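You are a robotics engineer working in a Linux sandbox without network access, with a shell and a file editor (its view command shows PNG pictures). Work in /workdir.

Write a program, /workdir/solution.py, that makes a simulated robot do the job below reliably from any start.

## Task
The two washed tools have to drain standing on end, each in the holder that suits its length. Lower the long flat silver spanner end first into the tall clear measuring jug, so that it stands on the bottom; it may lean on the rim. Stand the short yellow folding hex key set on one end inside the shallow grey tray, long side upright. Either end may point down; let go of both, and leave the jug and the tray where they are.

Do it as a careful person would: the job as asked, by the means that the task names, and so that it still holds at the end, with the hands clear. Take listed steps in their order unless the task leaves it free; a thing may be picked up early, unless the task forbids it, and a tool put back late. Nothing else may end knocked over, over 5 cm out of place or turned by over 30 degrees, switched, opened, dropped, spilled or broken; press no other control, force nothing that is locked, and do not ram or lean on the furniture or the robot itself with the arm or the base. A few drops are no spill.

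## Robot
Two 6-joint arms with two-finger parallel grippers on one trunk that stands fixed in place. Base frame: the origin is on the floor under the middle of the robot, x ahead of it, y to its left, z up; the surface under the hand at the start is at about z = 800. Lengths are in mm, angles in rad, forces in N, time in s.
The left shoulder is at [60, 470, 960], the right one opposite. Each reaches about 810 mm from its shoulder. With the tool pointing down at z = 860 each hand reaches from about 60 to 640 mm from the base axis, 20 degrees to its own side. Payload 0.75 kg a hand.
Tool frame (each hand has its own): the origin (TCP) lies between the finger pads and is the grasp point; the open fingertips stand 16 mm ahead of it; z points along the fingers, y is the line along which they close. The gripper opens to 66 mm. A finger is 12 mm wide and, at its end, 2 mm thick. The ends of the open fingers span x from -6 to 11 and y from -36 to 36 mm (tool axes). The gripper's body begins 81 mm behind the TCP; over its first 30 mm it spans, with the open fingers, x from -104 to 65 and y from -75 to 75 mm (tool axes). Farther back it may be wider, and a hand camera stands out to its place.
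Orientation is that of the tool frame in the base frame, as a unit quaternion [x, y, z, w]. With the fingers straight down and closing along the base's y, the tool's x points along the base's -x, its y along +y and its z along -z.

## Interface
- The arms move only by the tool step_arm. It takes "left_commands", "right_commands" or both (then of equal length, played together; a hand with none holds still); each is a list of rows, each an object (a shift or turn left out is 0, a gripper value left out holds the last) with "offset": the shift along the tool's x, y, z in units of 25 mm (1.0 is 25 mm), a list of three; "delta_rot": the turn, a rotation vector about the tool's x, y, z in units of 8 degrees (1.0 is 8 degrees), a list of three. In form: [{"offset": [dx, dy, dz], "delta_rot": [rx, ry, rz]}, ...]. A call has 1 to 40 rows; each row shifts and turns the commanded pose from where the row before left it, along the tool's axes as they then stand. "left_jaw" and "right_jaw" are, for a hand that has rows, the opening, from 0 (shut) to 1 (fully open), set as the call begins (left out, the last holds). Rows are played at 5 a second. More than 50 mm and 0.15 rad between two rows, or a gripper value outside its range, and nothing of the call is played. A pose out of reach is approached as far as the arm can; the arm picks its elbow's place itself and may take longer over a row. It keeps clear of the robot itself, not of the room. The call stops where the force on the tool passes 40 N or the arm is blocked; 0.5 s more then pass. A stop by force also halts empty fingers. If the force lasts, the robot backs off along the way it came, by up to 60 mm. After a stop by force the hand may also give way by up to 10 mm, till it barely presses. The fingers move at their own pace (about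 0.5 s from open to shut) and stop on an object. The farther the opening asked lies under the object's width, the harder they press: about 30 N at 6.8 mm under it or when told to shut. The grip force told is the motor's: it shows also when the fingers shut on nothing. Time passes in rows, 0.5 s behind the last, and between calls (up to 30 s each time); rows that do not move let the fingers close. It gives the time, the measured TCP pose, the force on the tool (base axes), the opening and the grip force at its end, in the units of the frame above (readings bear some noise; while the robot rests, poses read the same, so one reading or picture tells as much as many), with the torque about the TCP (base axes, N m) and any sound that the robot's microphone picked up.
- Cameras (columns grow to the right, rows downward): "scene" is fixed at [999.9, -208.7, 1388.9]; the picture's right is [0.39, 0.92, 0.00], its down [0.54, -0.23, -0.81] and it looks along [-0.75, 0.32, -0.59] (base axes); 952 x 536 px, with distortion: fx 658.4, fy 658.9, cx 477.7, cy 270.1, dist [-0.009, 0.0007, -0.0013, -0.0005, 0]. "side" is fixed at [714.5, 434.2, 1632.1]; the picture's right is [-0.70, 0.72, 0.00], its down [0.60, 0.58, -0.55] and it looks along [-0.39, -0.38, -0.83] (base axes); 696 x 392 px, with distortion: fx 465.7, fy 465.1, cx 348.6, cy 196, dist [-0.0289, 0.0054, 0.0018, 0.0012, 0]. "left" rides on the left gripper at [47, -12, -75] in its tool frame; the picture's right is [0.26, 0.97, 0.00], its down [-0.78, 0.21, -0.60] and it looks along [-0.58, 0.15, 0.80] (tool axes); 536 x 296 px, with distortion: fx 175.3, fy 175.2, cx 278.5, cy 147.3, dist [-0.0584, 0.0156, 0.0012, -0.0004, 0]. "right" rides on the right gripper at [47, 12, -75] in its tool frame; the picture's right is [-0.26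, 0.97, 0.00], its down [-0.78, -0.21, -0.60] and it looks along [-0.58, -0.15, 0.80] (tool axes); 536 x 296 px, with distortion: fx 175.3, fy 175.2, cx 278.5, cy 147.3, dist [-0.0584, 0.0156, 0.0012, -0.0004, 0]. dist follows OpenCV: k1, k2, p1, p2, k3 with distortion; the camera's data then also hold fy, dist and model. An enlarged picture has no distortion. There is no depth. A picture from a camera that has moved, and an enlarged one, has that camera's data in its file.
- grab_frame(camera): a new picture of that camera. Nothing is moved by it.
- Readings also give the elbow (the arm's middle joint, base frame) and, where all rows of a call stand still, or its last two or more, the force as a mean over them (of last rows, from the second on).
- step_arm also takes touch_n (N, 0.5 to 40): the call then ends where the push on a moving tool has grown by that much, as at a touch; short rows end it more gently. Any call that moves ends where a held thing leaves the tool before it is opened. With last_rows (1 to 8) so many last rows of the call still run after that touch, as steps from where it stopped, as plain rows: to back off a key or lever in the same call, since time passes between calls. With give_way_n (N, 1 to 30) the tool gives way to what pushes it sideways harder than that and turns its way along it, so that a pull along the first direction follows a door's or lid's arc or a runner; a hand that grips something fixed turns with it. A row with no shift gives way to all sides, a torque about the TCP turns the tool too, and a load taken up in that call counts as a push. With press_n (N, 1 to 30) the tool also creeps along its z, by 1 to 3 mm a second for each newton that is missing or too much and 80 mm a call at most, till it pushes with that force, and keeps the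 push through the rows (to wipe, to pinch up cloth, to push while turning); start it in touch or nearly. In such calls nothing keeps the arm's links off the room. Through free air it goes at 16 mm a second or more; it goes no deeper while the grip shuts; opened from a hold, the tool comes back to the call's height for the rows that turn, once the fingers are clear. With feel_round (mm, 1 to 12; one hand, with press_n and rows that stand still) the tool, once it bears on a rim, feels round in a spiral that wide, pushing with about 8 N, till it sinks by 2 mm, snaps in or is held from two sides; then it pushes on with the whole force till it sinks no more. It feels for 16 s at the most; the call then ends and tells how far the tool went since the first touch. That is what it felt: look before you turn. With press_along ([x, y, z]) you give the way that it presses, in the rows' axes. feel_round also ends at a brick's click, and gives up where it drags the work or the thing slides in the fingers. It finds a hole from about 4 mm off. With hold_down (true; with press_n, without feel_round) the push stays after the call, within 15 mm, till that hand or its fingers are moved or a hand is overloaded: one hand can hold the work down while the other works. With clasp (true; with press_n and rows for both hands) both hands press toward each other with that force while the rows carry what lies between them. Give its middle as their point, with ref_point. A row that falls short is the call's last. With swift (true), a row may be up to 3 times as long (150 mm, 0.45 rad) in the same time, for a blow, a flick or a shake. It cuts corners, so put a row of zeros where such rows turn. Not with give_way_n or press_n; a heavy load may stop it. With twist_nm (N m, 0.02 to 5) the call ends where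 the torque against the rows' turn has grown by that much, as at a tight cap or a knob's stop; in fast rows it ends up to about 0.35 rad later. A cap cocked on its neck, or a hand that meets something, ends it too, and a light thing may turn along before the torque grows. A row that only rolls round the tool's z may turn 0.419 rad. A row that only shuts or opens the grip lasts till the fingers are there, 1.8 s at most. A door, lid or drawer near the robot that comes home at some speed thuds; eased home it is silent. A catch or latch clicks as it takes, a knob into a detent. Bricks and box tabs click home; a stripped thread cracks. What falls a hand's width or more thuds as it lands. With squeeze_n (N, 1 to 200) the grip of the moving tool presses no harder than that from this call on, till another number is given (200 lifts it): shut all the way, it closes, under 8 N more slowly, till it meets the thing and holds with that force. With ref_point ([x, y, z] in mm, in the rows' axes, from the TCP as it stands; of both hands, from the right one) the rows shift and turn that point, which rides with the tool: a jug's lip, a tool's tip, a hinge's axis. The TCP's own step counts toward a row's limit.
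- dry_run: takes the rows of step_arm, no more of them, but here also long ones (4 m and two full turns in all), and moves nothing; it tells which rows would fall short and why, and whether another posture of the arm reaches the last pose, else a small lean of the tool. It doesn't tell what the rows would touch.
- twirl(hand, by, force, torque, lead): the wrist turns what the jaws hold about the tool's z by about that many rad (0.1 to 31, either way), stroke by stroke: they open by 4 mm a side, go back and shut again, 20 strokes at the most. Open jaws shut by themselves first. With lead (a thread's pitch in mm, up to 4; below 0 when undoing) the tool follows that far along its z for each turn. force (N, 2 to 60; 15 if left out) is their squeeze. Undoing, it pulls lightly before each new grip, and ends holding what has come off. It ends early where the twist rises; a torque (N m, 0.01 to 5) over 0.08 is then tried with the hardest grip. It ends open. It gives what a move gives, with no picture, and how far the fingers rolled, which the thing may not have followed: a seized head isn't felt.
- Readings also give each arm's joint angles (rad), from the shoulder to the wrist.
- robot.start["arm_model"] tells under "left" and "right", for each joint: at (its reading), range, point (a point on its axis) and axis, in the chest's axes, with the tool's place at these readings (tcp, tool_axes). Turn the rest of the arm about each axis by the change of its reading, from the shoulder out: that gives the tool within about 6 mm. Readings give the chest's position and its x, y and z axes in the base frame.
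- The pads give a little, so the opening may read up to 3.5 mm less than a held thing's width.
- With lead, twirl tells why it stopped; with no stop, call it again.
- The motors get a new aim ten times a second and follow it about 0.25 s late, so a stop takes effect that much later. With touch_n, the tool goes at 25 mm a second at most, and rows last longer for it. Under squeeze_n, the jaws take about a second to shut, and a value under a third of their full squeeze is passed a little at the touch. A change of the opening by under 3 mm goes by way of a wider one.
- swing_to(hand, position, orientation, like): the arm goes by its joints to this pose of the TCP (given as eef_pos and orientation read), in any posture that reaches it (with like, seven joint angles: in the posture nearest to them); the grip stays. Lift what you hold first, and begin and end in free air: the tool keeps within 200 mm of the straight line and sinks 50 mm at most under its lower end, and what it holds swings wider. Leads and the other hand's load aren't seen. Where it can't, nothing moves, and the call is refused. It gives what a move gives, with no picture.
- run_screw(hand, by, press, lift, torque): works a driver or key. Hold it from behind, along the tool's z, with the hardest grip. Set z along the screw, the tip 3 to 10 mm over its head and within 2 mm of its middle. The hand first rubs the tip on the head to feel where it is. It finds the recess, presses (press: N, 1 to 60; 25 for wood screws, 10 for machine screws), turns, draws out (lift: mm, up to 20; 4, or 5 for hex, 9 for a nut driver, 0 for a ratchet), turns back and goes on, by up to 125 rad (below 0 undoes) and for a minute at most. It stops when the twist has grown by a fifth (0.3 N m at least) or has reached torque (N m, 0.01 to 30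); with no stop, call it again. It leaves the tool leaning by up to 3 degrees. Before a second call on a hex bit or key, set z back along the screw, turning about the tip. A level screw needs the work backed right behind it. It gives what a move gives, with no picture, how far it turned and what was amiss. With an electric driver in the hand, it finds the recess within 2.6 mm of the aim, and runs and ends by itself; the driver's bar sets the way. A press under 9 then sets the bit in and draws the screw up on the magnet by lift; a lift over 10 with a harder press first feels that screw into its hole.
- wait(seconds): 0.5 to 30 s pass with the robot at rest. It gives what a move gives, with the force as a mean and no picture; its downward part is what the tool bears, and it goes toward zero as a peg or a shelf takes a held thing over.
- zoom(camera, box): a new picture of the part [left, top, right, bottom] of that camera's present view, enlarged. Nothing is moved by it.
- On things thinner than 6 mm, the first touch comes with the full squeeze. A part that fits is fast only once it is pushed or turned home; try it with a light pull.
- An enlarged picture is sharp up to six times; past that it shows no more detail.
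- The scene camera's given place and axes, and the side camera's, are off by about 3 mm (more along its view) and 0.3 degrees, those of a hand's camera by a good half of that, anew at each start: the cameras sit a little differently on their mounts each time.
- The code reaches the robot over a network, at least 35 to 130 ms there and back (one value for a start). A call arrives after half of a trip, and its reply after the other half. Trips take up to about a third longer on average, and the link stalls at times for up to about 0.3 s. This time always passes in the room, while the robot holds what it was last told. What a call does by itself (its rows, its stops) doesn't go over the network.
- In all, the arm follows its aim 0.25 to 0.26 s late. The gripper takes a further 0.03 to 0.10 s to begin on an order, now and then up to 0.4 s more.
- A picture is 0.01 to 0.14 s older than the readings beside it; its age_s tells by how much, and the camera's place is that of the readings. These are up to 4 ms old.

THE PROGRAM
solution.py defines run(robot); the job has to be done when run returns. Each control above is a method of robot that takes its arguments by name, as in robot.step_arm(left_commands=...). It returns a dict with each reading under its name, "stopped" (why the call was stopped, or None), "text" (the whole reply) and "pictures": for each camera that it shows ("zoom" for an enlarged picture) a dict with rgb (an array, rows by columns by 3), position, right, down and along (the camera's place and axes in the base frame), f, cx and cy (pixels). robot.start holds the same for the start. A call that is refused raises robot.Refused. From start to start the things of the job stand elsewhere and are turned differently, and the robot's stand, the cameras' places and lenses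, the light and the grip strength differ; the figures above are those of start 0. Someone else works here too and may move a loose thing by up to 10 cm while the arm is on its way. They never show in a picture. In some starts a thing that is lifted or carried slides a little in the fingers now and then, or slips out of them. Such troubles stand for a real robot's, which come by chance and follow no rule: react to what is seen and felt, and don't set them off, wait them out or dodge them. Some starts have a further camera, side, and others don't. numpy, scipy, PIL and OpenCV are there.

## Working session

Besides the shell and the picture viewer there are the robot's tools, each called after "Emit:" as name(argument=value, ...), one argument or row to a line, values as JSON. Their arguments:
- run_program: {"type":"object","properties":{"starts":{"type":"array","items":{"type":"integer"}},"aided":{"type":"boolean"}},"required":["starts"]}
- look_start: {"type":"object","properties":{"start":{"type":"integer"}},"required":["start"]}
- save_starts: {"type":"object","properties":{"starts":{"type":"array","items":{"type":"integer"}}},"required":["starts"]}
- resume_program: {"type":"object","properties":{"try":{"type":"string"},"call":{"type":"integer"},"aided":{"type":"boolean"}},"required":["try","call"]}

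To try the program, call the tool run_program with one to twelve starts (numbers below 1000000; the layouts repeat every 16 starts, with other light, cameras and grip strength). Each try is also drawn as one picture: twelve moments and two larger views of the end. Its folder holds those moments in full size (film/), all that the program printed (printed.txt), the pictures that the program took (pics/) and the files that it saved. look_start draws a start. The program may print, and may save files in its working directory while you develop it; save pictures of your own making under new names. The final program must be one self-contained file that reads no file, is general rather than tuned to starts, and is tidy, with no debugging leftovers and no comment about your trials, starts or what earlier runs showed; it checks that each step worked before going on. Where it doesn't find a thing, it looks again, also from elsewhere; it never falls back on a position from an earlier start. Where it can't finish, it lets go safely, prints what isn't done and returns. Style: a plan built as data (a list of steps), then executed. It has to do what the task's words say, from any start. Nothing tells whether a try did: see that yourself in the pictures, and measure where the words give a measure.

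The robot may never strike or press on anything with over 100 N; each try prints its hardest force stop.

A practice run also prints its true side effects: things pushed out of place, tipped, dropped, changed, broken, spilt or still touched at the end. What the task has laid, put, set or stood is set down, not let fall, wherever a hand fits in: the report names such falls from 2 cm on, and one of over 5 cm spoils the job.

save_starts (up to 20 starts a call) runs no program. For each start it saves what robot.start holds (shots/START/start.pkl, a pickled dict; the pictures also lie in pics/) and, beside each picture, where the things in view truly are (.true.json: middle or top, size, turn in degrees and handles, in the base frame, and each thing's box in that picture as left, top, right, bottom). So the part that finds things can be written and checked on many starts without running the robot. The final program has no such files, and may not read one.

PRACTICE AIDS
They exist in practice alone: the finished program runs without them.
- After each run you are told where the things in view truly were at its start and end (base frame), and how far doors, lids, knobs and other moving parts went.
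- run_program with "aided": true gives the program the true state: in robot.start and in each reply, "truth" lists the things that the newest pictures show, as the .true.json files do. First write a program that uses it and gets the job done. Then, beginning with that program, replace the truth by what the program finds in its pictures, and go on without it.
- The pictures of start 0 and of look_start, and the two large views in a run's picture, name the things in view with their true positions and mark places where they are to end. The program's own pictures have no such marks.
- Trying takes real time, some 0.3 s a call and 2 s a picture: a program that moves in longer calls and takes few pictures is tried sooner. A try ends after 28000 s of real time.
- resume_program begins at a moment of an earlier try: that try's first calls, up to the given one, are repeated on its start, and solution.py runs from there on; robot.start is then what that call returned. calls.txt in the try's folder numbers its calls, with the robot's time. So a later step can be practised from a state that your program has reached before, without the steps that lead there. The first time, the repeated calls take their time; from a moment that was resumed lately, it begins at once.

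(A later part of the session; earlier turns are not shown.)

```bash
cd /workdir; cat src/10_geometry.py src/20_arm.py src/30_shapes.py
```

```text
"""Stand the spanner in the measuring jug and the hex key set in the tray.

Each tool is gripped near one end with a slanted hand, upended in the air, and lowered into its
holder.  The arms' readings are some degrees off, so every approach is corrected by fitting the
things' outlines to pictures.  Lengths are in mm, angles in rad, poses are 4 x 4 matrices.
"""
import functools
import itertools
import operator
from collections import namedtuple

import cv2
import numpy as np
from scipy.spatial.transform import Rotation

BENCH_Z = 800.0
DEG = np.pi / 180
X, Y, Z = np.eye(3)
inv = np.linalg.inv


class Setback(Exception):
    """A step did not work out; the text says what was seen or felt."""


class Impasse(Setback):
    """The job cannot go on until the held tool is laid down again."""


# ------------------------------------------------------------------------------------ geometry

def turn(axis, angle):
    return cv2.Rodrigues(np.asarray(axis, float) * angle)[0]


def pose(rotation=np.eye(3), position=(0, 0, 0)):
    result = np.eye(4)
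    result[:3, :3], result[:3, 3] = rotation, position
    return result


def shifted(frame, shift):
    return pose(frame[:3, :3], frame[:3, 3] + shift)


def placed(frame, points):
    return np.asarray(points, float) @ frame[:3, :3].T + frame[:3, 3]


def nudges(pivot, moves):
    """Rigid motions from rows of a shift and a rotation vector about the pivot."""
    moves = np.atleast_2d(moves)
    result = np.tile(np.eye(4), (len(moves), 1, 1))
    result[:, :3, :3] = Rotation.from_rotvec(moves[:, 3:]).as_matrix()
    result[:, :3, 3] = pivot + moves[:, :3] - result[:, :3, :3] @ pivot
    return result


def unit(vectors):
    return vectors / (np.linalg.norm(vectors, axis=-1, keepdims=True) + 1e-12)


def heading(angle):
    return np.stack([np.cos(angle), np.sin(angle), np.zeros_like(angle)], -1)


def rotation_between(a, b):
    return Rotation.from_matrix(a[:3, :3].T @ b[:3, :3]).as_rotvec()


def apart(a, b):
    """Distance and angle between two poses."""
    return np.linalg.norm(a[:3, 3] - b[:3, 3]), np.linalg.norm(rotation_between(a, b))


def straight(a, b, stride=20.0):
    """Poses along the straight way from a to b, both included."""
    distance, angle = apart(a, b)
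    spin = rotation_between(a, b)
    return [pose(a[:3, :3] @ turn(spin, t), a[:3, 3] + t * (b[:3, 3] - a[:3, 3]))
            for t in np.linspace(0, 1, int(max(distance / stride, angle / 0.08)) + 2)]


def box(xs, ys, zs):
    """The eight corners of a box; corner i has the upper x, y, z where bit 4, 2, 1 of i is set."""
    return np.array(list(itertools.product(xs, ys, zs)), float)


BOX_EDGES = [(i, i | bit) for bit in (4, 2, 1) for i in range(8) if not i & bit]


def along_edges(corners, spacing):
    """Points on the twelve edges of a box, which may be tapered or sheared."""
    return np.unique(np.concatenate([
        np.linspace(corners[i], corners[j], int(np.linalg.norm(corners[i] - corners[j]) / spacing) + 2)
        for i, j in BOX_EDGES]), axis=0)


# ---------------------------------------------------------------------------------------- arms

FULL_GAP = 66.0
FINGERTIP = np.array([0.0, 0.0, 11.0])
HAND_CAMERA = np.array([47.0, 12.0, -75.0])     # on the right hand; the left one is its mirror image
WIDE_SIGHT = np.array([-0.22, -0.06, 0.97])     # the middle of what that camera sees beyond the fingers
HAND_BLOCKS = [box((-25, 25), (-75, 75), (-108, -78)),
               box((37, 63), (-24, 24), (-97, -70)),
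               box((-117, -60), (-27, 27), (-147, -95)),
               box((-60, 30), (-30, 30), (-145, -90)),
               box((-36, 36), (-36, 36), (-230, -145))]


def finger_blocks(gap):
    """The two wedge-shaped fingers in the tool frame."""
    blocks = []
    for side in (1, -1):
        wedge = box((-28, 28), (4, 24), (-54, 0))
        wedge[1::2] = box((-6, 8), (0, 3), (15,))
        for block in (wedge, box((-28, 28), (4, 36), (-78, -52))):
            blocks.append((block + gap / 2 * Y) * (1, side, 1))
    return blocks


class Arm:
    """Shape and kinematics of one arm: waist, shoulder, elbow, forearm roll, pitch and roll."""

    def __init__(self, side, start):
        model = start["arm_model"][side]
        points = np.array(model["point"]) + start["chest position"]
        tcp = np.array(model["tcp"]) + start["chest position"]
        self.side = side
        self.mirror = 1 if side == "right" else -1
        self.shoulder = points[1]
        self.upper, self.fore, self.hand = np.linalg.norm(
            np.diff([points[1], points[3], points[5], tcp], axis=0), axis=1)
        upper = points[3] - points[1]
        outward = heading(self.mirror * model["at"][0])
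        self.crank = np.arctan2(upper @ outward, upper[2]) - model["at"][1]
        self.limits = np.delete(model["range"], 2, axis=0)

    def frames(self, joints):
        """Poses of the upper arm, the forearm and the tool; each z runs along its link."""
        waist, shoulder, elbow, twist, pitch, roll = joints
        base = turn(Z, self.mirror * waist)
        upper = pose(base @ turn(Y, shoulder + self.crank), self.shoulder)
        fore = pose(base @ turn(Y, shoulder + elbow), placed(upper, self.upper * Z))
        axes = fore[:3, :3] @ turn(Z, self.mirror * twist) @ turn(Y, pitch) @ turn(Z, self.mirror * roll)
        return upper, fore, pose(axes, placed(fore, self.fore * Z) + self.hand * axes[:, 2])

    def tool(self, joints):
        return self.frames(joints)[2]

    def solve(self, tool):
        """Joint angles for a tool pose, elbow up and wrist pitched down; None if out of reach."""
        wrist = placed(tool, -self.hand * Z) - self.shoulder
        reach = np.linalg.norm(wrist)
        if not 100 < reach < self.upper + self.fore - 1:
            return None
        slope = np.arctan2(np.hypot(wrist[0], wrist[1]), wrist[2])
        difference = self.upper ** 2 - self.fore ** 2
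        upper = slope - np.arccos((reach ** 2 + difference) / (2 * self.upper * reach))
        fore = slope + np.arccos((reach ** 2 - difference) / (2 * self.fore * reach))
        waist = np.arctan2(wrist[1], wrist[0])
        rest = (turn(Z, waist) @ turn(Y, fore)).T @ tool[:3, :3]
        return np.array([self.mirror * waist, upper - self.crank, fore - upper + self.crank,
                         self.mirror * np.arctan2(rest[1, 2], rest[0, 2]),
                         np.arccos(np.clip(rest[2, 2], -1, 1)),
                         self.mirror * np.arctan2(rest[2, 1], -rest[2, 0])])

    def slack(self, joints):
        """The least angle to a joint's limit, to the stretched elbow or to the straight wrist."""
        if joints is None:
            return -1.0
        return min((joints - self.limits[:, 0]).min(), (self.limits[:, 1] - joints).min(),
                   (joints[2] - self.crank - 0.1) / 2, joints[4] - 0.15)

    def reaches(self, tool):
        return self.slack(self.solve(tool)) >= 0

    def sweep(self, first, last):
        """Joint angles from first to last, in steps that fit the rows of a move."""
        samples = [self.tool(joints) for joints in np.linspace(first, last, 9)]
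        distance, angle = np.max([apart(a, b) for a, b in zip(samples, samples[1:])], axis=0) * 8
        return np.linspace(first, last, int(max(distance / 30, angle / 0.11)) + 2)

    def link_blocks(self, joints):
        upper, fore, _ = self.frames(joints)
        return [box((-75, 75), (-75, 75), (-125, 40)) + self.shoulder,
                placed(upper, box((-85, 30), (-40, 40), (0, self.upper))),
                placed(fore, box((-40, 40), (-45, 45), (-70, self.fore + 20)))]

    def blocks(self, joints, tool, gap):
        """Boxes that cover the whole arm, in the base frame."""
        return self.link_blocks(joints) + [placed(tool, block) for block in HAND_BLOCKS + finger_blocks(gap)]


# -------------------------------------------------------------------------------------- shapes

# Points on a contour with its tangent and its outward side; the kind of edge that it shows in a
# picture, and the contrast that counts as a clear edge.
Contour = namedtuple("Contour", "points tangents outward kind contrast")


def segment(a, b, spacing):
    a, b = np.asarray(a, float), np.asarray(b, float)
    count = max(2, int(np.linalg.norm(b - a) / spacing))
    return a + np.outer((np.arange(count) + 0.5) / count, b - a), np.tile(unit(b - a), (count, 1))


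def arc(centre, radius, first, last, count):
    angles = np.linspace(first, last, count)
    return centre + radius * heading(angles), heading(angles + np.pi / 2), heading(angles)


def contour(pieces, kind, contrast):
    return Contour(*(np.concatenate(part) for part in zip(*pieces)), kind, contrast)


def silhouette(corners, eye, spacing, inset=0.0):
    """Pieces of contour on those edges of an upright box that bound it as seen from the eye."""
    centre = corners.mean(axis=0)
    pieces = []
    for i, j in BOX_EDGES:
        outward = np.sign((corners[i] + corners[j]) / 2 - centre)
        facing = (outward * (eye - corners[i]))[outward != 0] > 0
        if facing[0] != facing[1]:
            points, tangents = segment(corners[i], corners[j], spacing)
            pieces.append((points - inset * outward, tangents, np.tile(outward, (len(points), 1))))
    return pieces


def sight_crosses(corners, eye, points, until=np.inf):
    """Whether the line from the eye through each point meets an upright box."""
    ends = (corners[[0, -1], None] - eye) / (points - eye + 1e-9)
    enter, leave = ends.min(axis=0).max(axis=1), ends.max(axis=0).min(axis=1)
    return (enter < leave) & (enter < until)


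def only(outline, keep):
    return Contour(*(part[keep] for part in outline[:3]), *outline[3:])


class Spanner:
    """x runs from the ring to the open jaws, z through the flat."""
    name = "spanner"
    half = np.array([112.5, 20.5, 6.0])
    rests = [pose(position=5.5 * Z), pose(turn(X, np.pi), 5.5 * Z)]
    yaws = np.arange(0, 360, 4) * DEG
    colour, body = "grey", np.linspace((-80, 0, 0), (80, 0, 0), 17)
    blocks = [box((-113, -80), (-15, 15), (-6, 6)), box((-80, 70), (-11, 11), (-4, 4)), box((70, 113), (-21, 21), (-5, 5))]
    waist, plain_share = np.array([0.0, 18.0, 5.0]), 0.2
    opening, parting, grip_offset, tip_height = 46.0, 36.0, 34.0, 0.0
    ring, ring_radius, head, head_radius = np.array([-97.5, 0, 0]), 14.7, np.array([94.0, 1.8, 0]), 20.3
    shank = [(-80.0, 8.5), (36.0, 9.5), (57.0, 10.7), (71.0, 13.0)]

    def outline(self, eye, kind="warm", contrast=0.35):
        face = np.sign(eye[2]) * Z
        pieces = [arc(self.ring + 5.5 * face, self.ring_radius, 50 * DEG, 310 * DEG, 18)]
        for side in (1, -1):
            pieces.append(arc(self.head + 4 * face, self.head_radius, side * 50 * DEG, side * 130 * DEG, 7))
            for (x0, y0), (x1, y1) in zip(self.shank, self.shank[1:]):
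                points, tangents = segment((x0, side * y0, 0), (x1, side * y1, 0), 7)
                pieces.append((points + 2 * face, tangents, np.tile(side * Y, (len(points), 1))))
        return [contour(pieces, kind, contrast)]

    def outline_aloft(self, eye):
        """Off the bench the bare metal mirrors any colour, so every kind of edge counts."""
        return self.outline(eye, "any", 0.25)

    def is_legible(self, eye):
        """Seen edge-on, its outline is a mere line that would suit any edge."""
        return abs(unit(eye)[2]) > 0.3


class HexKeySet:
    """Two yellow plates with the keys between them; x is the long side, y crosses the plates."""
    name = "hex key set"
    half = np.array([52.5, 18.0, 14.0])
    rests = [pose(position=14 * Z), pose(turn(X, 90 * DEG), 18 * Z)]
    yaws = np.arange(0, 180, 6) * DEG
    colour, body = "yellow", box(np.linspace(-36, 36, 5), (-16, 16), (-12, 12))
    blocks = [box((-53, 53), (-18, 18), (-14, 14))]
    waist, plain_share = np.array([0.0, 36.0, 28.0]), 0.2
    opening, parting, grip_offset, tip_height = 60.0, 66.0, 22.0, 6.0
    plates = [box((-52.5, 52.5), ys, (-14, 14)) for ys in ((-18, -13.5), (13.5, 18))]
    keys = box((-48, 48), (-13.5, 13.5), (-11, 11))

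    def outline(self, eye):
        outlines = []
        for plate, other in (self.plates, self.plates[::-1]):
            edges = contour(silhouette(plate, eye, 4.5, inset=0.4), "warm", 0.25)
            hidden = sight_crosses(other, eye, edges.points) | sight_crosses(self.keys, eye, edges.points)
            outlines.append(only(edges, ~hidden)[:3])
        return [contour(outlines, "warm", 0.25)]

    outline_aloft = outline

    def is_legible(self, eye):
        return True


class Tray:
    """The origin lies on the bench under its middle; x is the long side."""
    name = "tray"
    half = np.array([77.5, 55.0, 45.0])
    rests = [pose()]
    yaws = np.arange(0, 180, 5) * DEG
    colour, body = "grey", box(np.linspace(-65, 65, 5), np.linspace(-42, 42, 4), (45,))
    blocks = [box(xs, ys, (0, 45)) for xs, ys in (((-78, 78), (-55, -50)), ((-78, 78), (50, 55)),
                                                  ((-78, -72), (-55, 55)), ((72, 78), (-55, 55)))]
    blocks.append(box((-76, 76), (-53, 53), (0, 4)))
    floor, leeway, plain_share = 4.0, 7 * DEG, 0.2

    @staticmethod
    def sides(length, width, z):
        pieces = []
        for out, reach, run, span in ((X, length, Y, width), (Y, width, X, length)):
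            for side in (out, -out):
                points, tangents = segment(-run * (span - 7), run * (span - 7), 8)
                pieces.append((points + side * reach + z * Z, tangents, np.tile(side, (len(points), 1))))
        return pieces

    def outline(self, eye):
        length, width, height = self.half
        outer = contour(self.sides(length, width, height), "warm", 0.2)
        inner = contour(self.sides(length - 4.5, width - 4.5, height), "any", 0.15)
        foot = contour(self.sides(length - 2.5, width - 2.5, 0.5), "warm", 0.2)
        facing = np.sum((eye - foot.points) * foot.outward, axis=1) > 0.12 * eye[2]
        return [outer, inner] + ([only(foot, facing)] if facing.any() else [])

    def stances(self, tool):
        """Poses in which a tool may stand in the tray, each with how far it may be off."""
        for foot in box((-45, -15, 15, 45), (-18, 18), (self.floor,)):
            for yaw in np.arange(0, 180, 30) * DEG:
                axes = turn(Z, yaw) @ turn(Y, -90 * DEG)
                yield pose(axes, placed(pose(axes, foot), tool.half * X)), freedom((8, 9, 1), (0, 0, 9 * DEG))

    def contains(self, foot):
        return np.all(abs(foot[:2]) < self.half[:2] - 20)


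class Jug:
    """The origin lies on the bench under the middle of its bottom; x points to the handle."""
    name = "jug"
    half = np.array([71.0, 60.0, 145.0])
    rests = [pose()]
    yaws = np.arange(0, 360, 20) * DEG
    colour, body = "any", np.zeros((1, 3))
    floor, leeway, plain_share = 4.0, 20 * DEG, 0.6
    height, rim, base = 145.0, 59.3, 48.0
    blocks = [placed(pose(turn(Z, angle)), box((56, 59), (-11, 11), (0, 145))) for angle in np.arange(0, 360, 20) * DEG]
    blocks += [box((-42, 42), (-42, 42), (0, 4)), box((-72, -56), (-10, 10), (120, 145)), box((56, 104), (-11, 11), (25, 136))]

    def lip(self, angles):
        bulge = 11.5 * np.exp(-((angles % (2 * np.pi) - np.pi) / (19 * DEG)) ** 2)
        return (self.rim + bulge)[:, None] * heading(angles) + self.height * Z

    def outline(self, eye):
        angles = np.arange(0, 360, 6) * DEG
        rim = self.lip(angles), unit(self.lip(angles + 0.01) - self.lip(angles)), heading(angles)
        bottom = arc(self.floor * Z, self.base - 2, 0, 2 * np.pi, 24)
        lines = contour([rim, bottom], "line", 0.04)
        cone = self.base + (self.rim - self.base) * eye[2] / self.height
        if np.hypot(eye[0], eye[1]) < 1.3 * cone:
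            return [lines]
        toward, spread = np.arctan2(eye[1], eye[0]), np.arccos(cone / np.hypot(eye[0], eye[1]))
        walls = [arc(Z, self.base, toward - 0.9 * spread, toward + 0.9 * spread, 14)]
        for out in heading(toward + np.array([spread, -spread])):
            points, tangents = segment(self.base * out, self.rim * out + self.height * Z, 9)
            walls.append((points, tangents, np.tile(out, (len(points), 1))))
        return [lines, contour(walls, "warm", 0.1)]

    def stances(self, tool):
        """Poses in which a tool may lean in the jug, each with how far it may be off."""
        for yaw, end, lean in itertools.product(np.arange(0, 360, 24) * DEG, (0, np.pi), np.array([33, 24, 15]) * DEG):
            reach = self.rim - 7 - (self.height - self.floor) * np.tan(lean)
            foot = pose(turn(Z, yaw) @ turn(Y, lean - 90 * DEG), (self.floor + 1) * Z + reach * heading(yaw))
            yield foot @ pose(turn(Z, end), tool.half * X), freedom(4, np.array([12, 3, 3]) * DEG, foot[:3, :3])

    def contains(self, foot):
        return np.hypot(*foot[:2]) < self.base


SPANNER, JUG, HEX_KEY_SET, TRAY = THINGS = Spanner(), Jug(), HexKeySet(), Tray()
```

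```bash
cd /workdir; cat src/40_vision.py src/60_rig.py
```

```text
# -------------------------------------------------------------------------------------- vision

FIXED_CAMERAS = ("scene", "side")


def pick(image, pixels):
    """Values of an image at pixels given in an array of any shape; zero outside."""
    flat = np.nan_to_num(pixels, nan=-9).reshape(-1, 2).astype(np.float32)
    padded = np.zeros((-(-len(flat) // 1024), 1024, 2), np.float32)
    padded.reshape(-1, 2)[:len(flat)] = flat
    values = cv2.remap(image, padded, None, cv2.INTER_LINEAR)
    return values.reshape(-1, *image.shape[2:])[:len(flat)].reshape(pixels.shape[:-1] + image.shape[2:])


class View:
    """One picture with its camera; the blocks that stand in front of the bench are masked."""

    def __init__(self, camera, picture, blocks=()):
        self.camera, self.picture, self.blocks = camera, picture, list(blocks)
        self.fixed = camera in FIXED_CAMERAS
        self.eye = np.asarray(picture["position"], float)
        self.axes = np.array([picture["right"], picture["down"], picture["along"]], float)
        self.rgb = cv2.GaussianBlur(picture["rgb"].astype(np.float32), (0, 0), 0.6)
        red, green, blue = cv2.split(self.rgb)
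        self.warmth = (red - blue) / (red + blue + 30)
        self.light = np.log((red + green + blue) / 3 + 30)
        self.slopes = {}
        self.open = 1 - self.shadow(blocks)

    def project(self, points):
        local = (points - self.eye) @ self.axes.T
        depth = np.where(local[..., 2] > 5, local[..., 2], np.nan)
        x, y = np.clip(local[..., 0] / depth, -4, 4), np.clip(local[..., 1] / depth, -4, 4)
        k1, k2, p1, p2 = self.picture.get("dist", (0, 0, 0, 0))[:4]
        r2 = x * x + y * y
        gain = 1 + r2 * (k1 + r2 * k2)
        u = x * gain + 2 * p1 * x * y + p2 * (r2 + 2 * x * x)
        v = y * gain + 2 * p2 * x * y + p1 * (r2 + 2 * y * y)
        return np.stack([self.picture["cx"] + self.picture["f"] * u,
                         self.picture["cy"] + self.picture.get("fy", self.picture["f"]) * v], -1)

    def shadow(self, blocks):
        """An image that is 1 where some boxes show."""
        image = np.zeros(self.light.shape, np.float32)
        for block in blocks:
            pixels = self.project(along_edges(block, 15))
            pixels = pixels[~np.isnan(pixels[:, 0])]
            if len(pixels) > 2:
                cv2.fillConvexPoly(image, cv2.convexHull(pixels.round().astype(np.int32)), 1)
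        return image

    def without(self, blocks):
        return View(self.camera, self.picture, self.blocks + blocks)

    def sees(self, points):
        return pick(self.open, self.project(points)) > 0.99

    def scale(self, point):
        """Pixels to a millimetre at a point."""
        return self.picture["f"] / max((point - self.eye) @ self.axes[2], 20)

    def colour(self, name):
        """How well each pixel suits a colour, from 0 to 1."""
        red, green, blue = cv2.split(self.rgb)
        if name == "yellow":
            value = ((np.minimum(red, green) - blue) / (red + blue + 30) - 0.12) / 0.1
        elif name == "grey":
            value = np.minimum(0.38 - abs(self.warmth + 0.03), 0.2 - self.warmth) / 0.15
        elif name == "bench":
            value = np.minimum((-self.warmth - 0.28) / 0.08, (blue - 60) / 20)
        else:
            value = np.ones_like(red)
        return np.clip(value, 0, 1)

    def edge(self, outline, pixels, normals, blur):
        """Strength of the outline's kind of edge across the normals; 1 is a clear edge."""
        if (outline.kind, blur) not in self.slopes:
            layers = {"warm": [self.warmth], "line": [self.light], "any": [self.warmth, self.light]}[outline.kind]
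            orders = ((2, 0), (1, 1), (0, 2)) if outline.kind == "line" else ((1, 0), (0, 1))
            self.slopes[outline.kind, blur] = cv2.merge([
                cv2.Sobel(cv2.GaussianBlur(layer, (0, 0), blur), -1, *order)
                for layer in layers for order in orders]) * (blur + 0.5) * (blur if outline.kind == "line" else 0.31)
        slopes = pick(self.slopes[outline.kind, blur], pixels)
        u, v = normals[..., 0], normals[..., 1]
        if outline.kind == "line":
            across = slopes[..., 0] * u * u + 2 * slopes[..., 1] * u * v + slopes[..., 2] * v * v
            strength = -across - abs(slopes[..., 0] + slopes[..., 2] - across)
            return np.nan_to_num(strength) / 4 / outline.contrast
        across = slopes[..., 0::2] * u[..., None] + slopes[..., 1::2] * v[..., None]
        lengthwise = slopes[..., 0::2] * v[..., None] - slopes[..., 1::2] * u[..., None]
        strength = -across[..., 0] if outline.kind == "warm" else np.linalg.norm(across, axis=-1)
        return np.nan_to_num(strength - np.linalg.norm(lengthwise, axis=-1)) / outline.contrast

    def trace(self, outline_of, frame):
        """The outlines of a thing at a pose: each with its points, pixels and outward normals."""
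        for outline in outline_of(placed(inv(frame), self.eye)):
            points = placed(frame, outline.points)
            pixels = self.project(points)
            tangents = unit(self.project(placed(frame, outline.points + outline.tangents)) - pixels)
            normals = tangents[:, ::-1] * (1, -1)
            outward = self.project(placed(frame, outline.points + outline.outward)) - pixels
            yield outline, points, pixels, normals * np.sign(np.sum(normals * outward, axis=1))[:, None]


# A fitted pose, the share of its outline that the pictures bear out, and the share in view.
Fit = namedtuple("Fit", "pose support seen")
UNSEEN_CREDIT = 0.3


def freedom(shift, spin, axes=np.eye(3)):
    """Columns that span how far a pose may be off: shifts along some axes and turns about them."""
    spread = np.concatenate([np.broadcast_to(shift, 3), np.broadcast_to(spin, 3)]).astype(float)
    return (np.kron(np.eye(2), axes) * spread)[:, spread > 0]


def agreement(views, outline_of, frame, motions, blur):
    """For each small motion of a thing, how well its outline then lies on edges."""
    scores = []
    for view in views:
        for outline, points, _, normals in view.trace(outline_of, frame):
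            pixels = view.project(points @ motions[:, :3, :3].transpose(0, 2, 1) + motions[:, None, :3, 3])
            strength = np.clip(view.edge(outline, pixels, normals, blur), 0, 1)
            scores.append(np.where(pick(view.open, pixels) > 0.99, strength, UNSEEN_CREDIT))
    return np.concatenate(scores, axis=1).mean(axis=1)


def rate(views, outline_of, frame):
    """How well a pose is borne out; each piece of the outline counts by its length in the picture."""
    strengths, lengths, shown = [], [], []
    for view in views:
        reach = np.linspace(-1, 1, 5)[:, None, None] * max(1.0, 0.7 * view.scale(frame[:3, 3]))
        for outline, points, pixels, normals in view.trace(outline_of, frame):
            strengths.append(view.edge(outline, pixels + reach * normals, normals, 1.0).max(axis=0))
            lengths.append(np.linalg.norm(view.project(placed(frame, outline.points + outline.tangents)) - pixels, axis=1))
            shown.append(view.sees(points))
    strengths, lengths, shown = (np.concatenate(part) for part in (strengths, lengths, shown))
    weights = np.nan_to_num(lengths) * shown
    return Fit(frame, np.clip(strengths, 0, 1) @ weights / (weights.sum() + 1e-9), shown.mean())


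def merit(fit):
    return fit.support * fit.seen + UNSEEN_CREDIT * (1 - fit.seen)


def snap(views, outline_of, guess, spread, pivot, offset, reaches):
    """Pull an outline onto the nearest edges; offset is the pose's departure in units of spread."""
    for reach in reaches:
        frame = nudges(pivot, spread @ offset)[0] @ guess
        probes = nudges(pivot, (offset + 0.01 * np.eye(len(offset))) @ spread.T) @ guess @ inv(frame)
        steps = np.arange(-reach, reach + 0.01, 0.25)
        rows, errors, weights = [], [], []
        for view in views:
            for outline, points, pixels, normals in view.trace(outline_of, frame):
                strength = view.edge(outline, pixels + steps[:, None, None] * normals, normals, 1.0)
                peaks = (strength[1:-1] >= strength[:-2]) & (strength[1:-1] > strength[2:])
                clear = np.clip(strength[1:-1], 0, 2) * peaks
                best = np.argmax(clear * np.exp(-(steps[1:-1, None] / reach) ** 2), axis=0)
                moved = np.array([view.project(placed(probe, points)) for probe in probes])
                rows.append(np.nan_to_num(np.sum((moved - pixels) * normals, axis=2).T) / 0.01)
                errors.append(steps[1:-1][best])
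                weights.append(np.minimum(clear[best, np.arange(len(best))], 1) ** 2 * view.sees(points))
        rows, errors, weights = (np.concatenate(part) for part in (rows, errors, weights))
        change = np.zeros(len(offset))
        for _ in range(4):
            trust = weights / (1 + ((errors - rows @ change) / (0.4 + reach / 6)) ** 2) / 2
            change = np.linalg.solve((rows.T * trust) @ rows + np.eye(len(offset)), (rows.T * trust) @ errors - offset)
        offset = offset + change
    return offset


def fit_pose(views, outline_of, guess, spread, pivot=None, trials=600):
    """The pose near a guess whose outline lies best on the pictures' edges."""
    pivot = guess[:3, 3] if pivot is None else pivot
    random = np.random.default_rng(0)
    size = spread.shape[1]
    offsets = np.zeros((1, size))
    scale = min(view.scale(guess[:3, 3]) for view in views)
    for width, blur in ((1.2, 3.0), (0.5, 2.0), (0.2, 1.0)):
        offsets = offsets[random.integers(len(offsets), size=trials)] + width * random.normal(size=(trials, size))
        blur *= max(1, round(scale / 1.5))
        scores = agreement(views, outline_of, guess, nudges(pivot, offsets @ spread.T), blur)
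        offsets = offsets[np.argsort(0.002 * np.sum(offsets ** 2, axis=1) - scores)[:trials // 50]]
    reaches = np.array([3, 3, 2, 1.5]) * max(1, scale / 1.2)
    offsets = [snap(views, outline_of, guess, spread, pivot, offset, reaches) for offset in offsets[:2]]
    return max((rate(views, outline_of, nudges(pivot, spread @ offset)[0] @ guess) for offset in offsets), key=merit)


CELL = 3.0
GRID = np.stack(np.meshgrid(np.arange(130, 760, CELL), np.arange(-620, 620, CELL), [BENCH_Z], indexing="ij"), -1)[:, :, 0]


def bench_area(views):
    """The cells of the grid that are not seen to lie beyond the near or the right edge of the blue bench top."""
    seen = np.array([view.sees(GRID) for view in views])
    blue = np.array([pick(view.colour("bench"), view.project(GRID)) > 0.5 for view in views])
    seen, blue = seen.any(axis=0), np.all(blue | ~seen, axis=0)
    area = np.ones(seen.shape, bool)
    for axis in (1, 0):
        count = (area & seen).sum(axis)
        first = np.argmax((count > 25) & ((area & seen & blue).sum(axis) > 0.35 * count))
        edge = np.flatnonzero(count[:first] > 25).max(initial=-1)
        area &= np.expand_dims(np.arange(len(count)) > edge, axis)
    return area


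def likely_places(views, thing, rest, area, count):
    """Poses on the bench at which a thing's colour and its outline from above suit the pictures best."""
    margin = int(np.hypot(*thing.half[:2]) / CELL) + 2
    outlines = thing.outline(placed(inv(rest), (1, 1, 3000)))
    colours = [view.colour(thing.colour) for view in views]
    levels = functools.cache(lambda z: [view.project(GRID + z * Z) for view in views])
    slopes = functools.cache(lambda z: [[view.project(GRID + z * Z + axis) - pixels for axis in (X, Y)]
                                        for view, pixels in zip(views, levels(z))])

    @functools.cache
    def layer(index, z, sector=0):
        values = []
        for view, colour, pixels, (by_x, by_y) in zip(views, colours, levels(z), slopes(z)):
            if index is None:
                value = pick(colour, pixels)
            else:
                tangents = by_y * np.cos(sector * 15 * DEG) - by_x * np.sin(sector * 15 * DEG)
                strength = view.edge(outlines[index], pixels, unit(tangents[..., ::-1] * (-1, 1)), 1.0)
                value = cv2.dilate(np.clip(strength, 0, 1).astype(np.float32), np.ones((3, 3)))
            values.append(np.where(pick(view.open, pixels) > 0.99, value, UNSEEN_CREDIT))
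        return np.pad(np.mean(values, axis=0, dtype=np.float32), margin)

    def under(point, index, *sector):
        i, j = (point[:2] / CELL).round().astype(int) + margin
        return layer(index, 4 * round(point[2] / 4), *sector)[i:i + area.shape[0], j:j + area.shape[1]]

    scores = []
    for yaw in thing.yaws:
        frame = pose(turn(Z, yaw)) @ rest
        edges = [under(point, index, round(np.arctan2(out[1], out[0]) / (15 * DEG)) % 24)
                 for index, outline in enumerate(outlines)
                 for point, tangent, out in zip(placed(frame, outline.points), outline.tangents @ frame[:3, :3].T,
                                                outline.outward @ frame[:3, :3].T) if abs(tangent[2]) < 0.1]
        filling = [under(point, None) for point in placed(frame, thing.body)]
        scores.append(sum(edges) / len(edges) * sum(filling) / len(filling))
    best, yaws = np.where(area, np.max(scores, axis=0), 0), thing.yaws[np.argmax(scores, axis=0)]
    places = []
    for _ in range(count):
        cell = np.unravel_index(best.argmax(), best.shape)
        if best[cell] > 0.08:
            places.append(pose(turn(Z, yaws[cell]), GRID[cell]) @ rest)
        best[np.linalg.norm(GRID - GRID[cell], axis=-1) < 20] = 0
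    return places


# --------------------------------------------------------------------------------------- robot

TOUCH_FORCE = 4.0


def rows_of(poses):
    """The rows of step_arm that lead through some poses."""
    return [{"offset": ((inv(a) @ b)[:3, 3] / 25).tolist(), "delta_rot": (rotation_between(a, b) / (8 * DEG)).tolist()}
            for a, b in zip(poses, poses[1:])]


class Rig:
    """The robot with its latest readings.  Moves start from the pose that is read."""

    def __init__(self, robot):
        self.robot = robot
        self.reading = robot.start
        self.arms = [Arm(side, robot.start) for side in ("right", "left")]
        self.loads = {arm: [] for arm in self.arms}     # boxes that cover what each hand holds, in its frame
        self.fixed = {camera: View(camera, picture)
                      for camera, picture in robot.start["pictures"].items() if camera in FIXED_CAMERAS}

    def hand(self, arm):
        return pose(Rotation.from_quat(self.reading[f"{arm.side}_orientation"]).as_matrix(),
                    self.reading[f"{arm.side}_eef_pos"])

    def joints(self, arm):
        return np.delete(self.reading[f"{arm.side}_joint angles"], 2)

    def gap(self, arm):
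        return self.reading[f"{arm.side}_finger_gap"]

    def load_blocks(self, arm):
        return [placed(self.hand(arm), block) for block in self.loads[arm]]

    def blocks(self, arm):
        return arm.blocks(self.joints(arm), self.hand(arm), self.gap(arm)) + self.load_blocks(arm)

    def pause(self):
        self.reading = self.robot.wait(seconds=1)

    def play(self, arm, rows, **options):
        for first in range(0, len(rows), 40):
            try:
                self.reading = self.robot.step_arm(**{f"{arm.side}_commands": rows[first:first + 40]}, **options)
            except self.robot.Refused as refusal:
                raise Setback(f"the {arm.side} arm refused a move: {refusal}") from refusal
            if self.reading["stopped"]:
                raise Setback(self.reading["stopped"])

    def follow(self, arm, poses):
        if poses is None:
            raise Setback(f"there is no route for the {arm.side} arm")
        self.play(arm, rows_of(poses))

    def move(self, arm, goal, within=np.inf, stride=20.0):
        """Go straight to a pose, and make up for the soft joints until the reading is near it."""
        for _ in range(3):
            self.follow(arm, straight(self.hand(arm), goal, stride))
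            distance, angle = apart(self.hand(arm), goal)
            if distance < within and angle < within * 0.5 * DEG:
                break

    def touch_down(self, arm, down):
        """Sink along a direction until the hand or its load bears lightly on something."""
        for _ in range(7):
            before = self.hand(arm)
            self.play(arm, [{}] * 5, press_n=TOUCH_FORCE, press_along=(down @ before[:3, :3]).tolist())
            if (self.hand(arm) - before)[:3, 3] @ down < 1.5:
                return

    def set_gap(self, arm, gap):
        self.play(arm, [{}], **{f"{arm.side}_jaw": gap / FULL_GAP})

    def masks(self, camera):
        """Boxes that cover what a camera sees of the robot."""
        return [block for arm in self.arms for block in
                (placed(self.hand(arm), finger_blocks(self.gap(arm))) if arm.side == camera else self.blocks(arm))]

    def view(self, camera):
        return View(camera, self.robot.grab_frame(camera=camera)["pictures"][camera], self.masks(camera))

    def close_up(self, view, points, margin):
        """An enlarged picture of some points of a view and what lies around them; else the view itself."""
        pixels = view.project(points)
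        pad = margin * view.scale(points.mean(axis=0))
        low, high = np.maximum(pixels.min(axis=0) - pad, 0), np.minimum(pixels.max(axis=0) + pad, view.open.shape[::-1])
        if not np.all(high - low > 20):
            return view
        reply = self.robot.zoom(camera=view.camera, box=[int(value) for value in (*low, *high)])
        return View(view.camera, reply["pictures"]["zoom"], self.masks(view.camera))
```

```bash
cd /workdir; cat src/50_planning.py src/65_bench.py
```

```text
# ------------------------------------------------------------------------------------ planning

ROBOT_PLATE = box((-300, 190), (-605, 605), (780, 840))
COST = operator.itemgetter(0)


def cheapest(options, *nothing):
    """The best of some tuples that begin with a cost."""
    return min(options, key=COST, default=(np.inf, *nothing))


def hull_of(thing, frame):
    """Boxes that cover a thing, in the base frame."""
    return [placed(frame, block) for block in thing.blocks]


def edge_points(blocks, spacing):
    return np.concatenate([along_edges(block, spacing) for block in blocks])


def disc(radius):
    size = 2 * int(radius) + 1
    return cv2.getStructuringElement(cv2.MORPH_ELLIPSE, (size, size))


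@functools.cache
def hand_points(gap):
    """Points on the fingers and on the rest of the hand, in the tool frame."""
    return edge_points(finger_blocks(gap), 16), edge_points(HAND_BLOCKS, 16)


def cells_under(points):
    cells = ((points[:, :2] - GRID[0, 0, :2]) / CELL).round()
    return tuple(np.clip(cells, 0, np.array(GRID.shape[:2]) - 1).astype(int).T)


def crowding(clearance, wanted):
    """The cost of passing an obstacle this closely."""
    return 8 * (max(0.0, wanted - clearance) / wanted) ** 2 + (10 if clearance <= 0 else 0)


def waypoints(arm, hand):
    """Poses above a hand, some drawn in toward the shoulder, each with the cost of going by way of it."""
    inward = unit((arm.shoulder - hand[:3, 3]) * (1, 1, 0))
    for rise, pull in ((0, 0), (50, 0), (110, 0), (180, 0), (260, 0), (20, 60), (110, 100)):
        waypoint = shifted(hand, rise * Z + pull * inward)
        if arm.reaches(waypoint):
            yield (rise + 4 * pull) / 150, waypoint


class Terrain:
    """A height map of obstacles, raised to cover some boxes; it rates hand poses and routes."""
    RADII = np.array([0, 3, 6, 9, 12, 15, 18, 24, 30, 42])

    def __init__(self, heights, blocks, area):
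        self.inland = CELL * cv2.distanceTransform(area.astype(np.uint8), cv2.DIST_L2, 3).clip(0, 100)
        self.heights = heights.astype(np.float32)
        for block in blocks + [ROBOT_PLATE]:
            cells = ((block[:, 1::-1] - GRID[0, 0, 1::-1]) / CELL).round().astype(np.int32)
            under = cv2.fillConvexPoly(np.zeros(heights.shape, np.float32), cv2.convexHull(cells), block[:, 2].max())
            self.heights = np.maximum(self.heights, under)
        self.tops = np.array([cv2.dilate(self.heights, disc(radius / CELL)) for radius in self.RADII])

    def clearance(self, points):
        above = points[:, 2] - self.tops[(slice(None), *cells_under(points))]
        if above[0].min() < 0:
            return above[0].min() / 4
        return min(np.maximum(above, self.RADII[:, None]).min(), self.RADII[-1])

    def pose_cost(self, arm, hand, gap, load=None, joints=None, room=20.0):
        """The cost of a hand's pose, with the points of its load given in the tool frame."""
        slack = arm.slack(arm.solve(hand) if joints is None else joints)
        if slack < 0.03:
            return np.inf
        fingers, body = hand_points(round(gap))
        cost = crowding(self.clearance(placed(hand, fingers)), room - 8) + (max(0.0, 0.25 - slack) / 0.08) ** 2
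        for points in (placed(hand, part) for part in (body, load) if part is not None):
            cost += crowding(min(self.clearance(points), points[:, 2].min() - BENCH_Z), room)
        return cost

    def way_cost(self, arm, hands, joints, gap, load):
        """The cost of passing through some poses; a load is best kept well inside the bench's edges."""
        if min(map(arm.slack, joints)) < 0 or np.abs(np.diff(joints, axis=0)).max() > 0.35:
            return np.inf
        cost = max(self.pose_cost(arm, hand, gap, load, angles, room=40) for hand, angles in zip(hands, joints))
        if load is not None:
            inland = self.inland[cells_under(np.array([placed(hand, load.mean(axis=0)) for hand in hands]))]
            cost += 15 * np.mean(np.maximum(0, 1 - inland / 90) ** 2)
        return cost + np.abs(np.diff(joints, axis=0)).sum() / 8

    def route(self, arm, first, last, gap, load=None):
        """The cost and the poses of the cheapest route up, across and down between two hand poses."""
        best = np.inf, None
        pairs = itertools.product(waypoints(arm, first), waypoints(arm, last))
        for climb, ends in sorted(((a[0] + b[0], (a[1], b[1])) for a, b in pairs), key=COST):
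            if climb >= best[0]:
                break
            sweep, line = arm.sweep(*map(arm.solve, ends)), straight(*ends, stride=30)
            for hands, joints in ((list(map(arm.tool, sweep)), sweep), (line, list(map(arm.solve, line)))):
                cost = climb + self.way_cost(arm, hands, joints, gap, load)
                if cost < best[0]:
                    best = cost, straight(first, ends[0])[:-1] + hands + straight(ends[1], last)[1:]
        return best


def hidden_share(eye, points, blocks):
    """The share of points that some box hides from the eye."""
    hidden = np.zeros(len(points), bool)
    for block in blocks:
        to_cube = inv((block[[4, 2, 1]] - block[0]).T).T
        hidden |= sight_crosses(box((0, 1), (0, 1), (0, 1)), (eye - block[0]) @ to_cube, (points - block[0]) @ to_cube, 1)
    return hidden.mean()


# How a tool is held: grip is the hand's pose in the tool's frame, up the tool's axis that ends upright.
Hold = namedtuple("Hold", "arm grip up")
# The tool's poses in its holder's frame: where it hovers over the rim, and where it stands.
Stand = namedtuple("Stand", "entry target cost")

SLANTS = np.array([15, 25, 33, 41]) * DEG
JUG_LEAN = -16 * DEG
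HOVER = 25.0
EASY_COST = 18.0        # a way that costs less touches nothing that is known or unseen
COST_LIMIT = 40.0
RELAY_COST = 10.0       # for laying a tool down on the way and taking it up anew


def held_width(tool, grip):
    return abs(grip[:3, 1]) @ tool.waist


def grips(tool, frame):
    """Slanted grips on a lying tool, with the hand's camera over the end that is to go up."""
    underside = frame[2, 3] - abs(frame[2, :3]) @ (tool.half * (0, 1, 1))
    for end, slant in itertools.product((1, -1), SLANTS):
        along = unit(end * frame[:3, 0] * (1, 1, 0))
        x, z = along * np.cos(slant) - Z * np.sin(slant), -along * np.sin(slant) - Z * np.cos(slant)
        axes = np.column_stack([x, np.cross(z, x), z])
        hand = pose(axes, placed(frame, end * tool.grip_offset * X) - axes @ FINGERTIP)
        hand[2, 3] = underside + tool.tip_height + 16 * np.cos(slant) + 7 * np.sin(slant)
        yield inv(frame) @ hand, end * X, slant


def upended(tool, hold, foot, toward_hand, lean):
    """The pose of a held tool with its lower end at a point and its top leaning toward the hand."""
    back = unit(np.cross(hold.up, np.cross(-hold.grip[:3, 2], hold.up)))
    axes = (turn(np.cross(Z, toward_hand), lean) @ np.column_stack([Z, toward_hand, np.cross(Z, toward_hand)])
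            @ np.array([hold.up, back, np.cross(hold.up, back)]))
    return pose(axes, foot + tool.half[0] * axes @ hold.up)


def stands(tool, holder, hold):
    """The ways to bring a held tool down into its holder, from all sides."""
    for toward_hand in heading(np.arange(0, 360, 15) * DEG):
        if holder is JUG:
            choices = [(6 * toward_hand, JUG_LEAN + tilt, JUG_LEAN, tilt) for tilt in np.array([0, 16, 32]) * DEG]
        else:
            choices = [(offset * X, 0.0, 0.0, abs(offset) / 50) for offset in (-22, 0, 22)]
        for foot, first_lean, last_lean, cost in choices:
            entry = upended(tool, hold, foot + (holder.half[2] + HOVER) * Z, toward_hand, first_lean)
            target = upended(tool, hold, foot + holder.floor * Z, toward_hand, last_lean)
            yield Stand(entry, target, cost)


def viewpoint(hand):
    """Where the hand waits before a grip, so that its camera takes in the whole tool."""
    return hand @ pose(position=(22, 0, -65))


def withdrawn(hand):
    return hand @ pose(position=-60 * Z)


def overlooks(arm, spot):
    """Poses of a hand whose camera looks down on a spot of the bench, the steepest view first."""
    outward = np.arctan2(*(spot - arm.shoulder)[1::-1])
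    for lean, height in itertools.product(np.array([8, -5, -18, -30, -42]) * DEG, (330, 380)):
        axes = turn(Z, outward) @ turn(Y, np.pi + lean)
        ray = axes @ (WIDE_SIGHT * (1, arm.mirror, 1))
        yield pose(axes, spot + ray * height / ray[2] - axes @ (HAND_CAMERA * (1, arm.mirror, 1)))


class Planner:
    """Chooses the hold and the stand for one tool, given its holder's pose, the obstacles and the grips tried."""

    def __init__(self, tool, holder, place, terrain, tried):
        self.tool, self.holder, self.place, self.terrain, self.tried = tool, holder, place, terrain, tried

    def hand_at(self, hold, frame):
        """The hand's pose when the tool has this pose in the holder's frame."""
        return self.place @ frame @ hold.grip

    def stand_cost(self, hold, stand):
        entry, target = self.hand_at(hold, stand.entry), self.hand_at(hold, stand.target)
        cost = stand.cost
        for hand, gap in ((entry, held_width(self.tool, hold.grip)), (target, self.tool.parting),
                          (withdrawn(target), self.tool.parting)):
            cost += self.terrain.pose_cost(hold.arm, hand, gap) if cost < COST_LIMIT else 0
        return cost

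    def rated_stands(self, hold):
        """The stands that the arm can reach, each with its cost, the best first."""
        rated = [(self.stand_cost(hold, stand), stand) for stand in stands(self.tool, self.holder, hold)]
        return sorted((entry for entry in rated if entry[0] < COST_LIMIT), key=COST)

    def carry(self, hold, hand, stand):
        """The cost and the poses of the route of a held tool to a stand's entry."""
        return self.terrain.route(hold.arm, hand, self.hand_at(hold, stand.entry),
                                  held_width(self.tool, hold.grip), edge_points(hull_of(self.tool, inv(hold.grip)), 20))

    def best_stand(self, hold, hand):
        """The cost, the stand and the route of the best way of a held tool into the holder."""
        ways = []
        for cost, stand in self.rated_stands(hold)[:8]:
            way_cost, poses = self.carry(hold, hand, stand)
            ways.append((cost + way_cost, stand, poses))
        return cheapest(ways, None, None)

    def holds(self, arms, frame):
        """All holds on a lying tool, each with how much it is to be avoided."""
        for arm, (grip, up, slant) in itertools.product(arms, grips(self.tool, frame)):
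            repeats = sum(np.all(np.less(apart(frame @ grip, hand), (25, 35 * DEG))) for hand in self.tried)
            yield abs(slant - 30 * DEG) / (20 * DEG) + 3 * repeats, Hold(arm, grip, up)

    def pick_cost(self, hold, frame):
        hand = frame @ hold.grip
        return (self.terrain.pose_cost(hold.arm, hand, self.tool.opening)
                + self.terrain.pose_cost(hold.arm, viewpoint(hand), FULL_GAP))

    def best_hold(self, arms, frame):
        """The cost and the hold of the best way from a lying pose into the holder."""
        holds = [(cost + self.pick_cost(hold, frame), hold) for cost, hold in self.holds(arms, frame)]
        ways = [(cost + stand_cost, hold, stand) for cost, hold in holds if cost < COST_LIMIT
                for stand_cost, stand in self.rated_stands(hold)[:3]]
        return cheapest(((cost + self.carry(hold, frame @ hold.grip, stand)[0], hold)
                         for cost, hold, stand in sorted(ways, key=COST)[:12]), None)

    def berths(self, frame):
        """Other lying poses of the tool that are well clear of obstacles and of the bench's edges."""
        points = edge_points(self.tool.blocks, 25)
        for spot, yaw in itertools.product(GRID[45:150:12, 70:350:14].reshape(-1, 3), np.arange(0, 360, 45) * DEG):
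            berth = pose(turn(Z, yaw) @ frame[:3, :3], (*spot[:2], frame[2, 3]))
            covered = placed(berth, points)
            if self.terrain.clearance(covered) > 25 and self.terrain.inland[cells_under(covered)].min() > 25:
                yield berth

    def best_relay(self, arms, frame):
        """The cost, the hold and the berth of the best way to lay the tool where it is easy to take on from."""
        costs, holds = zip(*self.holds(arms, frame))
        taking = np.add(costs, [self.pick_cost(hold, frame) for hold in holds])
        standing = np.add(costs, [cheapest(self.rated_stands(hold))[0] for hold in holds])
        ways = []
        for berth in self.berths(frame) if taking.min() < COST_LIMIT else []:
            there = np.array([self.pick_cost(hold, berth) for hold in holds])
            distance, angle = apart(frame, berth)
            ways.append(((taking + there).min() + (there + standing).min() + distance / 100 + angle,
                         holds[np.argmin(taking + there)], berth))
        return cheapest(ways, None, None)


# --------------------------------------------------------------------------------------- bench

VOXELS = GRID + np.arange(4, 100, 8)[:, None, None, None] * Z
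SEARCH_SPOTS = box((420,), (-230, 20, 280), (BENCH_Z,))
ON_BENCH = freedom((4, 4, 0), (0, 0, 4 * DEG))
ARM_ERROR = freedom(13, 3.5 * DEG)
FOUND, GONE, STANDING = 0.6, 0.45, 0.62


def sight(view, outline_of, guess, spread, pivot=None, trials=2000):
    """Fit an outline to one view."""
    return fit_pose([view], outline_of, guess, spread, pivot, trials)


def settled(thing, frame):
    """A measured pose, put level on the bench, for each way to rest; the likeliest comes first."""
    rests = sorted(thing.rests, key=lambda rest: -(frame @ inv(rest))[2, 2])
    base = frame @ inv(rests[0])
    return [pose(turn(Z, np.arctan2(base[1, 0], base[0, 0])), (*frame[:2, 3], BENCH_Z)) @ rest for rest in rests]


class Bench:
    """What is known of the bench top: the things of the job, and the space that was seen to be empty."""

    def __init__(self, rig):
        self.rig = rig
        self.things = {}
        self.area = np.zeros(GRID.shape[:2], bool)
        self.empty = np.zeros(VOXELS.shape[:-1], bool)
        self.clutter = np.zeros(GRID.shape[:2])
        self.hints = {}     # for each fixed camera, the voxels in line with something strange, and with a known thing

    def terrain(self, arm=None, without=None, aloft=False):
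        """The obstacles for an arm, the other arm among them; aloft, the jug may stand anywhere."""
        blocks = [block for thing, frame in self.things.items() if thing is not without for block in hull_of(thing, frame)]
        blocks += [block for other in self.rig.arms if arm not in (None, other) for block in self.rig.blocks(other)]
        return Terrain(np.maximum(self.clutter, aloft * (BENCH_Z + JUG.height)), blocks, self.area)

    def travel(self, arm, goal, aloft=False):
        """Take a hand and its load to a pose, clear of all obstacles."""
        load = edge_points(self.rig.loads[arm], 20) if self.rig.loads[arm] else None
        _, poses = self.terrain(arm, aloft=aloft).route(arm, self.rig.hand(arm), goal, self.rig.gap(arm), load)
        self.rig.follow(arm, poses)

    def park(self, arm):
        """Fold an arm away to where it hides least of the bench from the scene camera."""
        points = box(np.linspace(230, 620, 10), np.linspace(-400, 450, 20), (BENCH_Z, BENCH_Z + 120))
        options = []
        for angle in np.array([90, 60, 30, 0, -30]) * DEG:
            hand = pose(turn(Z, arm.mirror * angle) @ turn(Y, np.pi),
                        arm.shoulder + 250 * heading(arm.mirror * angle) + 130 * Z)
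            hidden = hidden_share(self.rig.fixed["scene"].eye, points, arm.blocks(arm.solve(hand), hand, FULL_GAP))
            options.append((hidden - 0.01 * angle, hand))
        _, hand = cheapest(options)
        if apart(self.rig.hand(arm), hand)[0] > 40:
            self.travel(arm, hand, aloft=True)

    def overlook(self, spot):
        """Bring a hand's camera over a spot; returns that arm, or None if neither gets there."""
        for arm in sorted(self.rig.arms, key=lambda arm: np.linalg.norm(spot - arm.shoulder)):
            terrain = self.terrain(arm, aloft=True)
            for hand in overlooks(arm, spot):
                if terrain.pose_cost(arm, hand, FULL_GAP, room=50) < 2:
                    self.travel(arm, hand, aloft=True)
                    return arm
        return None

    def look_around(self, spots, satisfies):
        """Look with the fixed cameras, then with the hands' over some spots, until the views satisfy."""
        for arm in self.rig.arms:
            self.park(arm)
        satisfied = satisfies([self.rig.view(camera) for camera in self.rig.fixed])
        for spot in spots:
            arm = None if satisfied else self.overlook(spot * (1, 1, 0) + BENCH_Z * Z)
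            if arm:
                satisfied = satisfies([self.rig.view(arm.side)])
                self.park(arm)
        return satisfied

    def examine(self, view, thing, frame):
        """Fit a thing that rests on the bench to an enlarged picture."""
        view = self.rig.close_up(view, np.concatenate(hull_of(thing, frame)), 45 if thing is JUG else 20)
        turns = np.arange(0, 360, 30) * DEG if thing is JUG else [0]
        lift, tilt = (0, 0) if view.fixed else (6, 2 * DEG)
        spread = freedom((4, 4, lift), (tilt, tilt, (12 if thing is JUG else 2) * DEG))
        return max((sight(view, thing.outline, guess @ pose(turn(Z, yaw)), spread, trials=200)
                    for guess in settled(thing, frame) for yaw in turns), key=merit)

    def search(self, view, thing):
        """The pose of a thing that rests on the bench, or None if the view does not show it."""
        fits = [fit_pose([view], thing.outline, place, ON_BENCH, trials=200)
                for rest in thing.rests for place in likely_places([view], thing, rest, self.area, 6)]
        for fit in sorted(fits, key=merit, reverse=True)[:2 + len(thing.rests)]:
            fit = self.examine(view, thing, fit.pose)
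            if merit(fit) > FOUND:
                return settled(thing, fit.pose)[0]
        return None

    def search_holder(self, view, tool, holder):
        """The pose of a tool that stands in its holder, or None if the view does not show it so."""
        place = self.things[holder]
        stances = list(holder.stances(tool))
        view = self.rig.close_up(view, np.concatenate([placed(place @ frame, box(*zip(-tool.half, tool.half)))
                                                       for frame, _ in stances]), 10)
        seen = sight(view, holder.outline, place, ON_BENCH if view.fixed else ARM_ERROR, None if view.fixed else view.eye).pose
        fits = [sight(view, tool.outline_aloft, seen @ frame, np.kron(np.eye(2), seen[:3, :3]) @ spread, trials=200)
                for frame, spread in stances]
        fits = [fit for fit in fits if merit(fit) > STANDING and tool.is_legible(placed(inv(fit.pose), view.eye))]
        return place @ inv(seen) @ max(fits, key=merit).pose if fits else None

    def has_gone(self, thing):
        """Whether a fixed camera that has a thing's place in view finds it empty."""
        for view in self.rig.fixed.values():
            fit = self.examine(view, thing, self.things[thing])
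            if fit.seen > 0.5:
                return fit.support < GONE
        return False

    def map_clutter(self, views):
        """Estimate how high whatever is neither bench nor a known thing may stand on each cell."""
        known = [block for thing, frame in self.things.items() for block in hull_of(thing, frame)]
        for view in views:
            doubt = 2 if view.fixed else 14
            explained = cv2.dilate(view.shadow(known), disc(doubt + 4))
            strange = cv2.morphologyEx((view.colour("bench") < 0.5) * view.open * (1 - explained), cv2.MORPH_OPEN, disc(2))
            pixels = view.project(VOXELS)
            visible = pick(view.open * (1 - explained), pixels) > 0.99
            self.empty |= visible & (pick(cv2.dilate(strange, disc(doubt)), pixels) < 0.5)
            if view.fixed:
                self.hints[view.camera] = visible & (pick(strange, pixels) > 0.5), pick(explained, pixels) > 0.01
        blocked, excused = np.any(list(self.hints.values()), axis=0)
        filled = ~self.empty & (blocked | ~excused)
        inland = cv2.erode(self.area.astype(np.uint8), disc(7)) > 0
        footing = cv2.dilate((filled[0] & inland).astype(np.uint8), disc(5)) > 0
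        self.clutter = np.where(filled & footing, VOXELS[..., 2] + 4, 0).max(axis=0)

    def take_in(self, views, wanted):
        """Look for those of some things that are missing, and for obstacles."""
        if views[0].fixed:
            self.area = bench_area(views)
        for thing, view in itertools.product(wanted, views):
            frame = None if thing in self.things else self.search(view, thing)
            if frame is not None:
                self.things[thing] = frame
        self.map_clutter(views)
```

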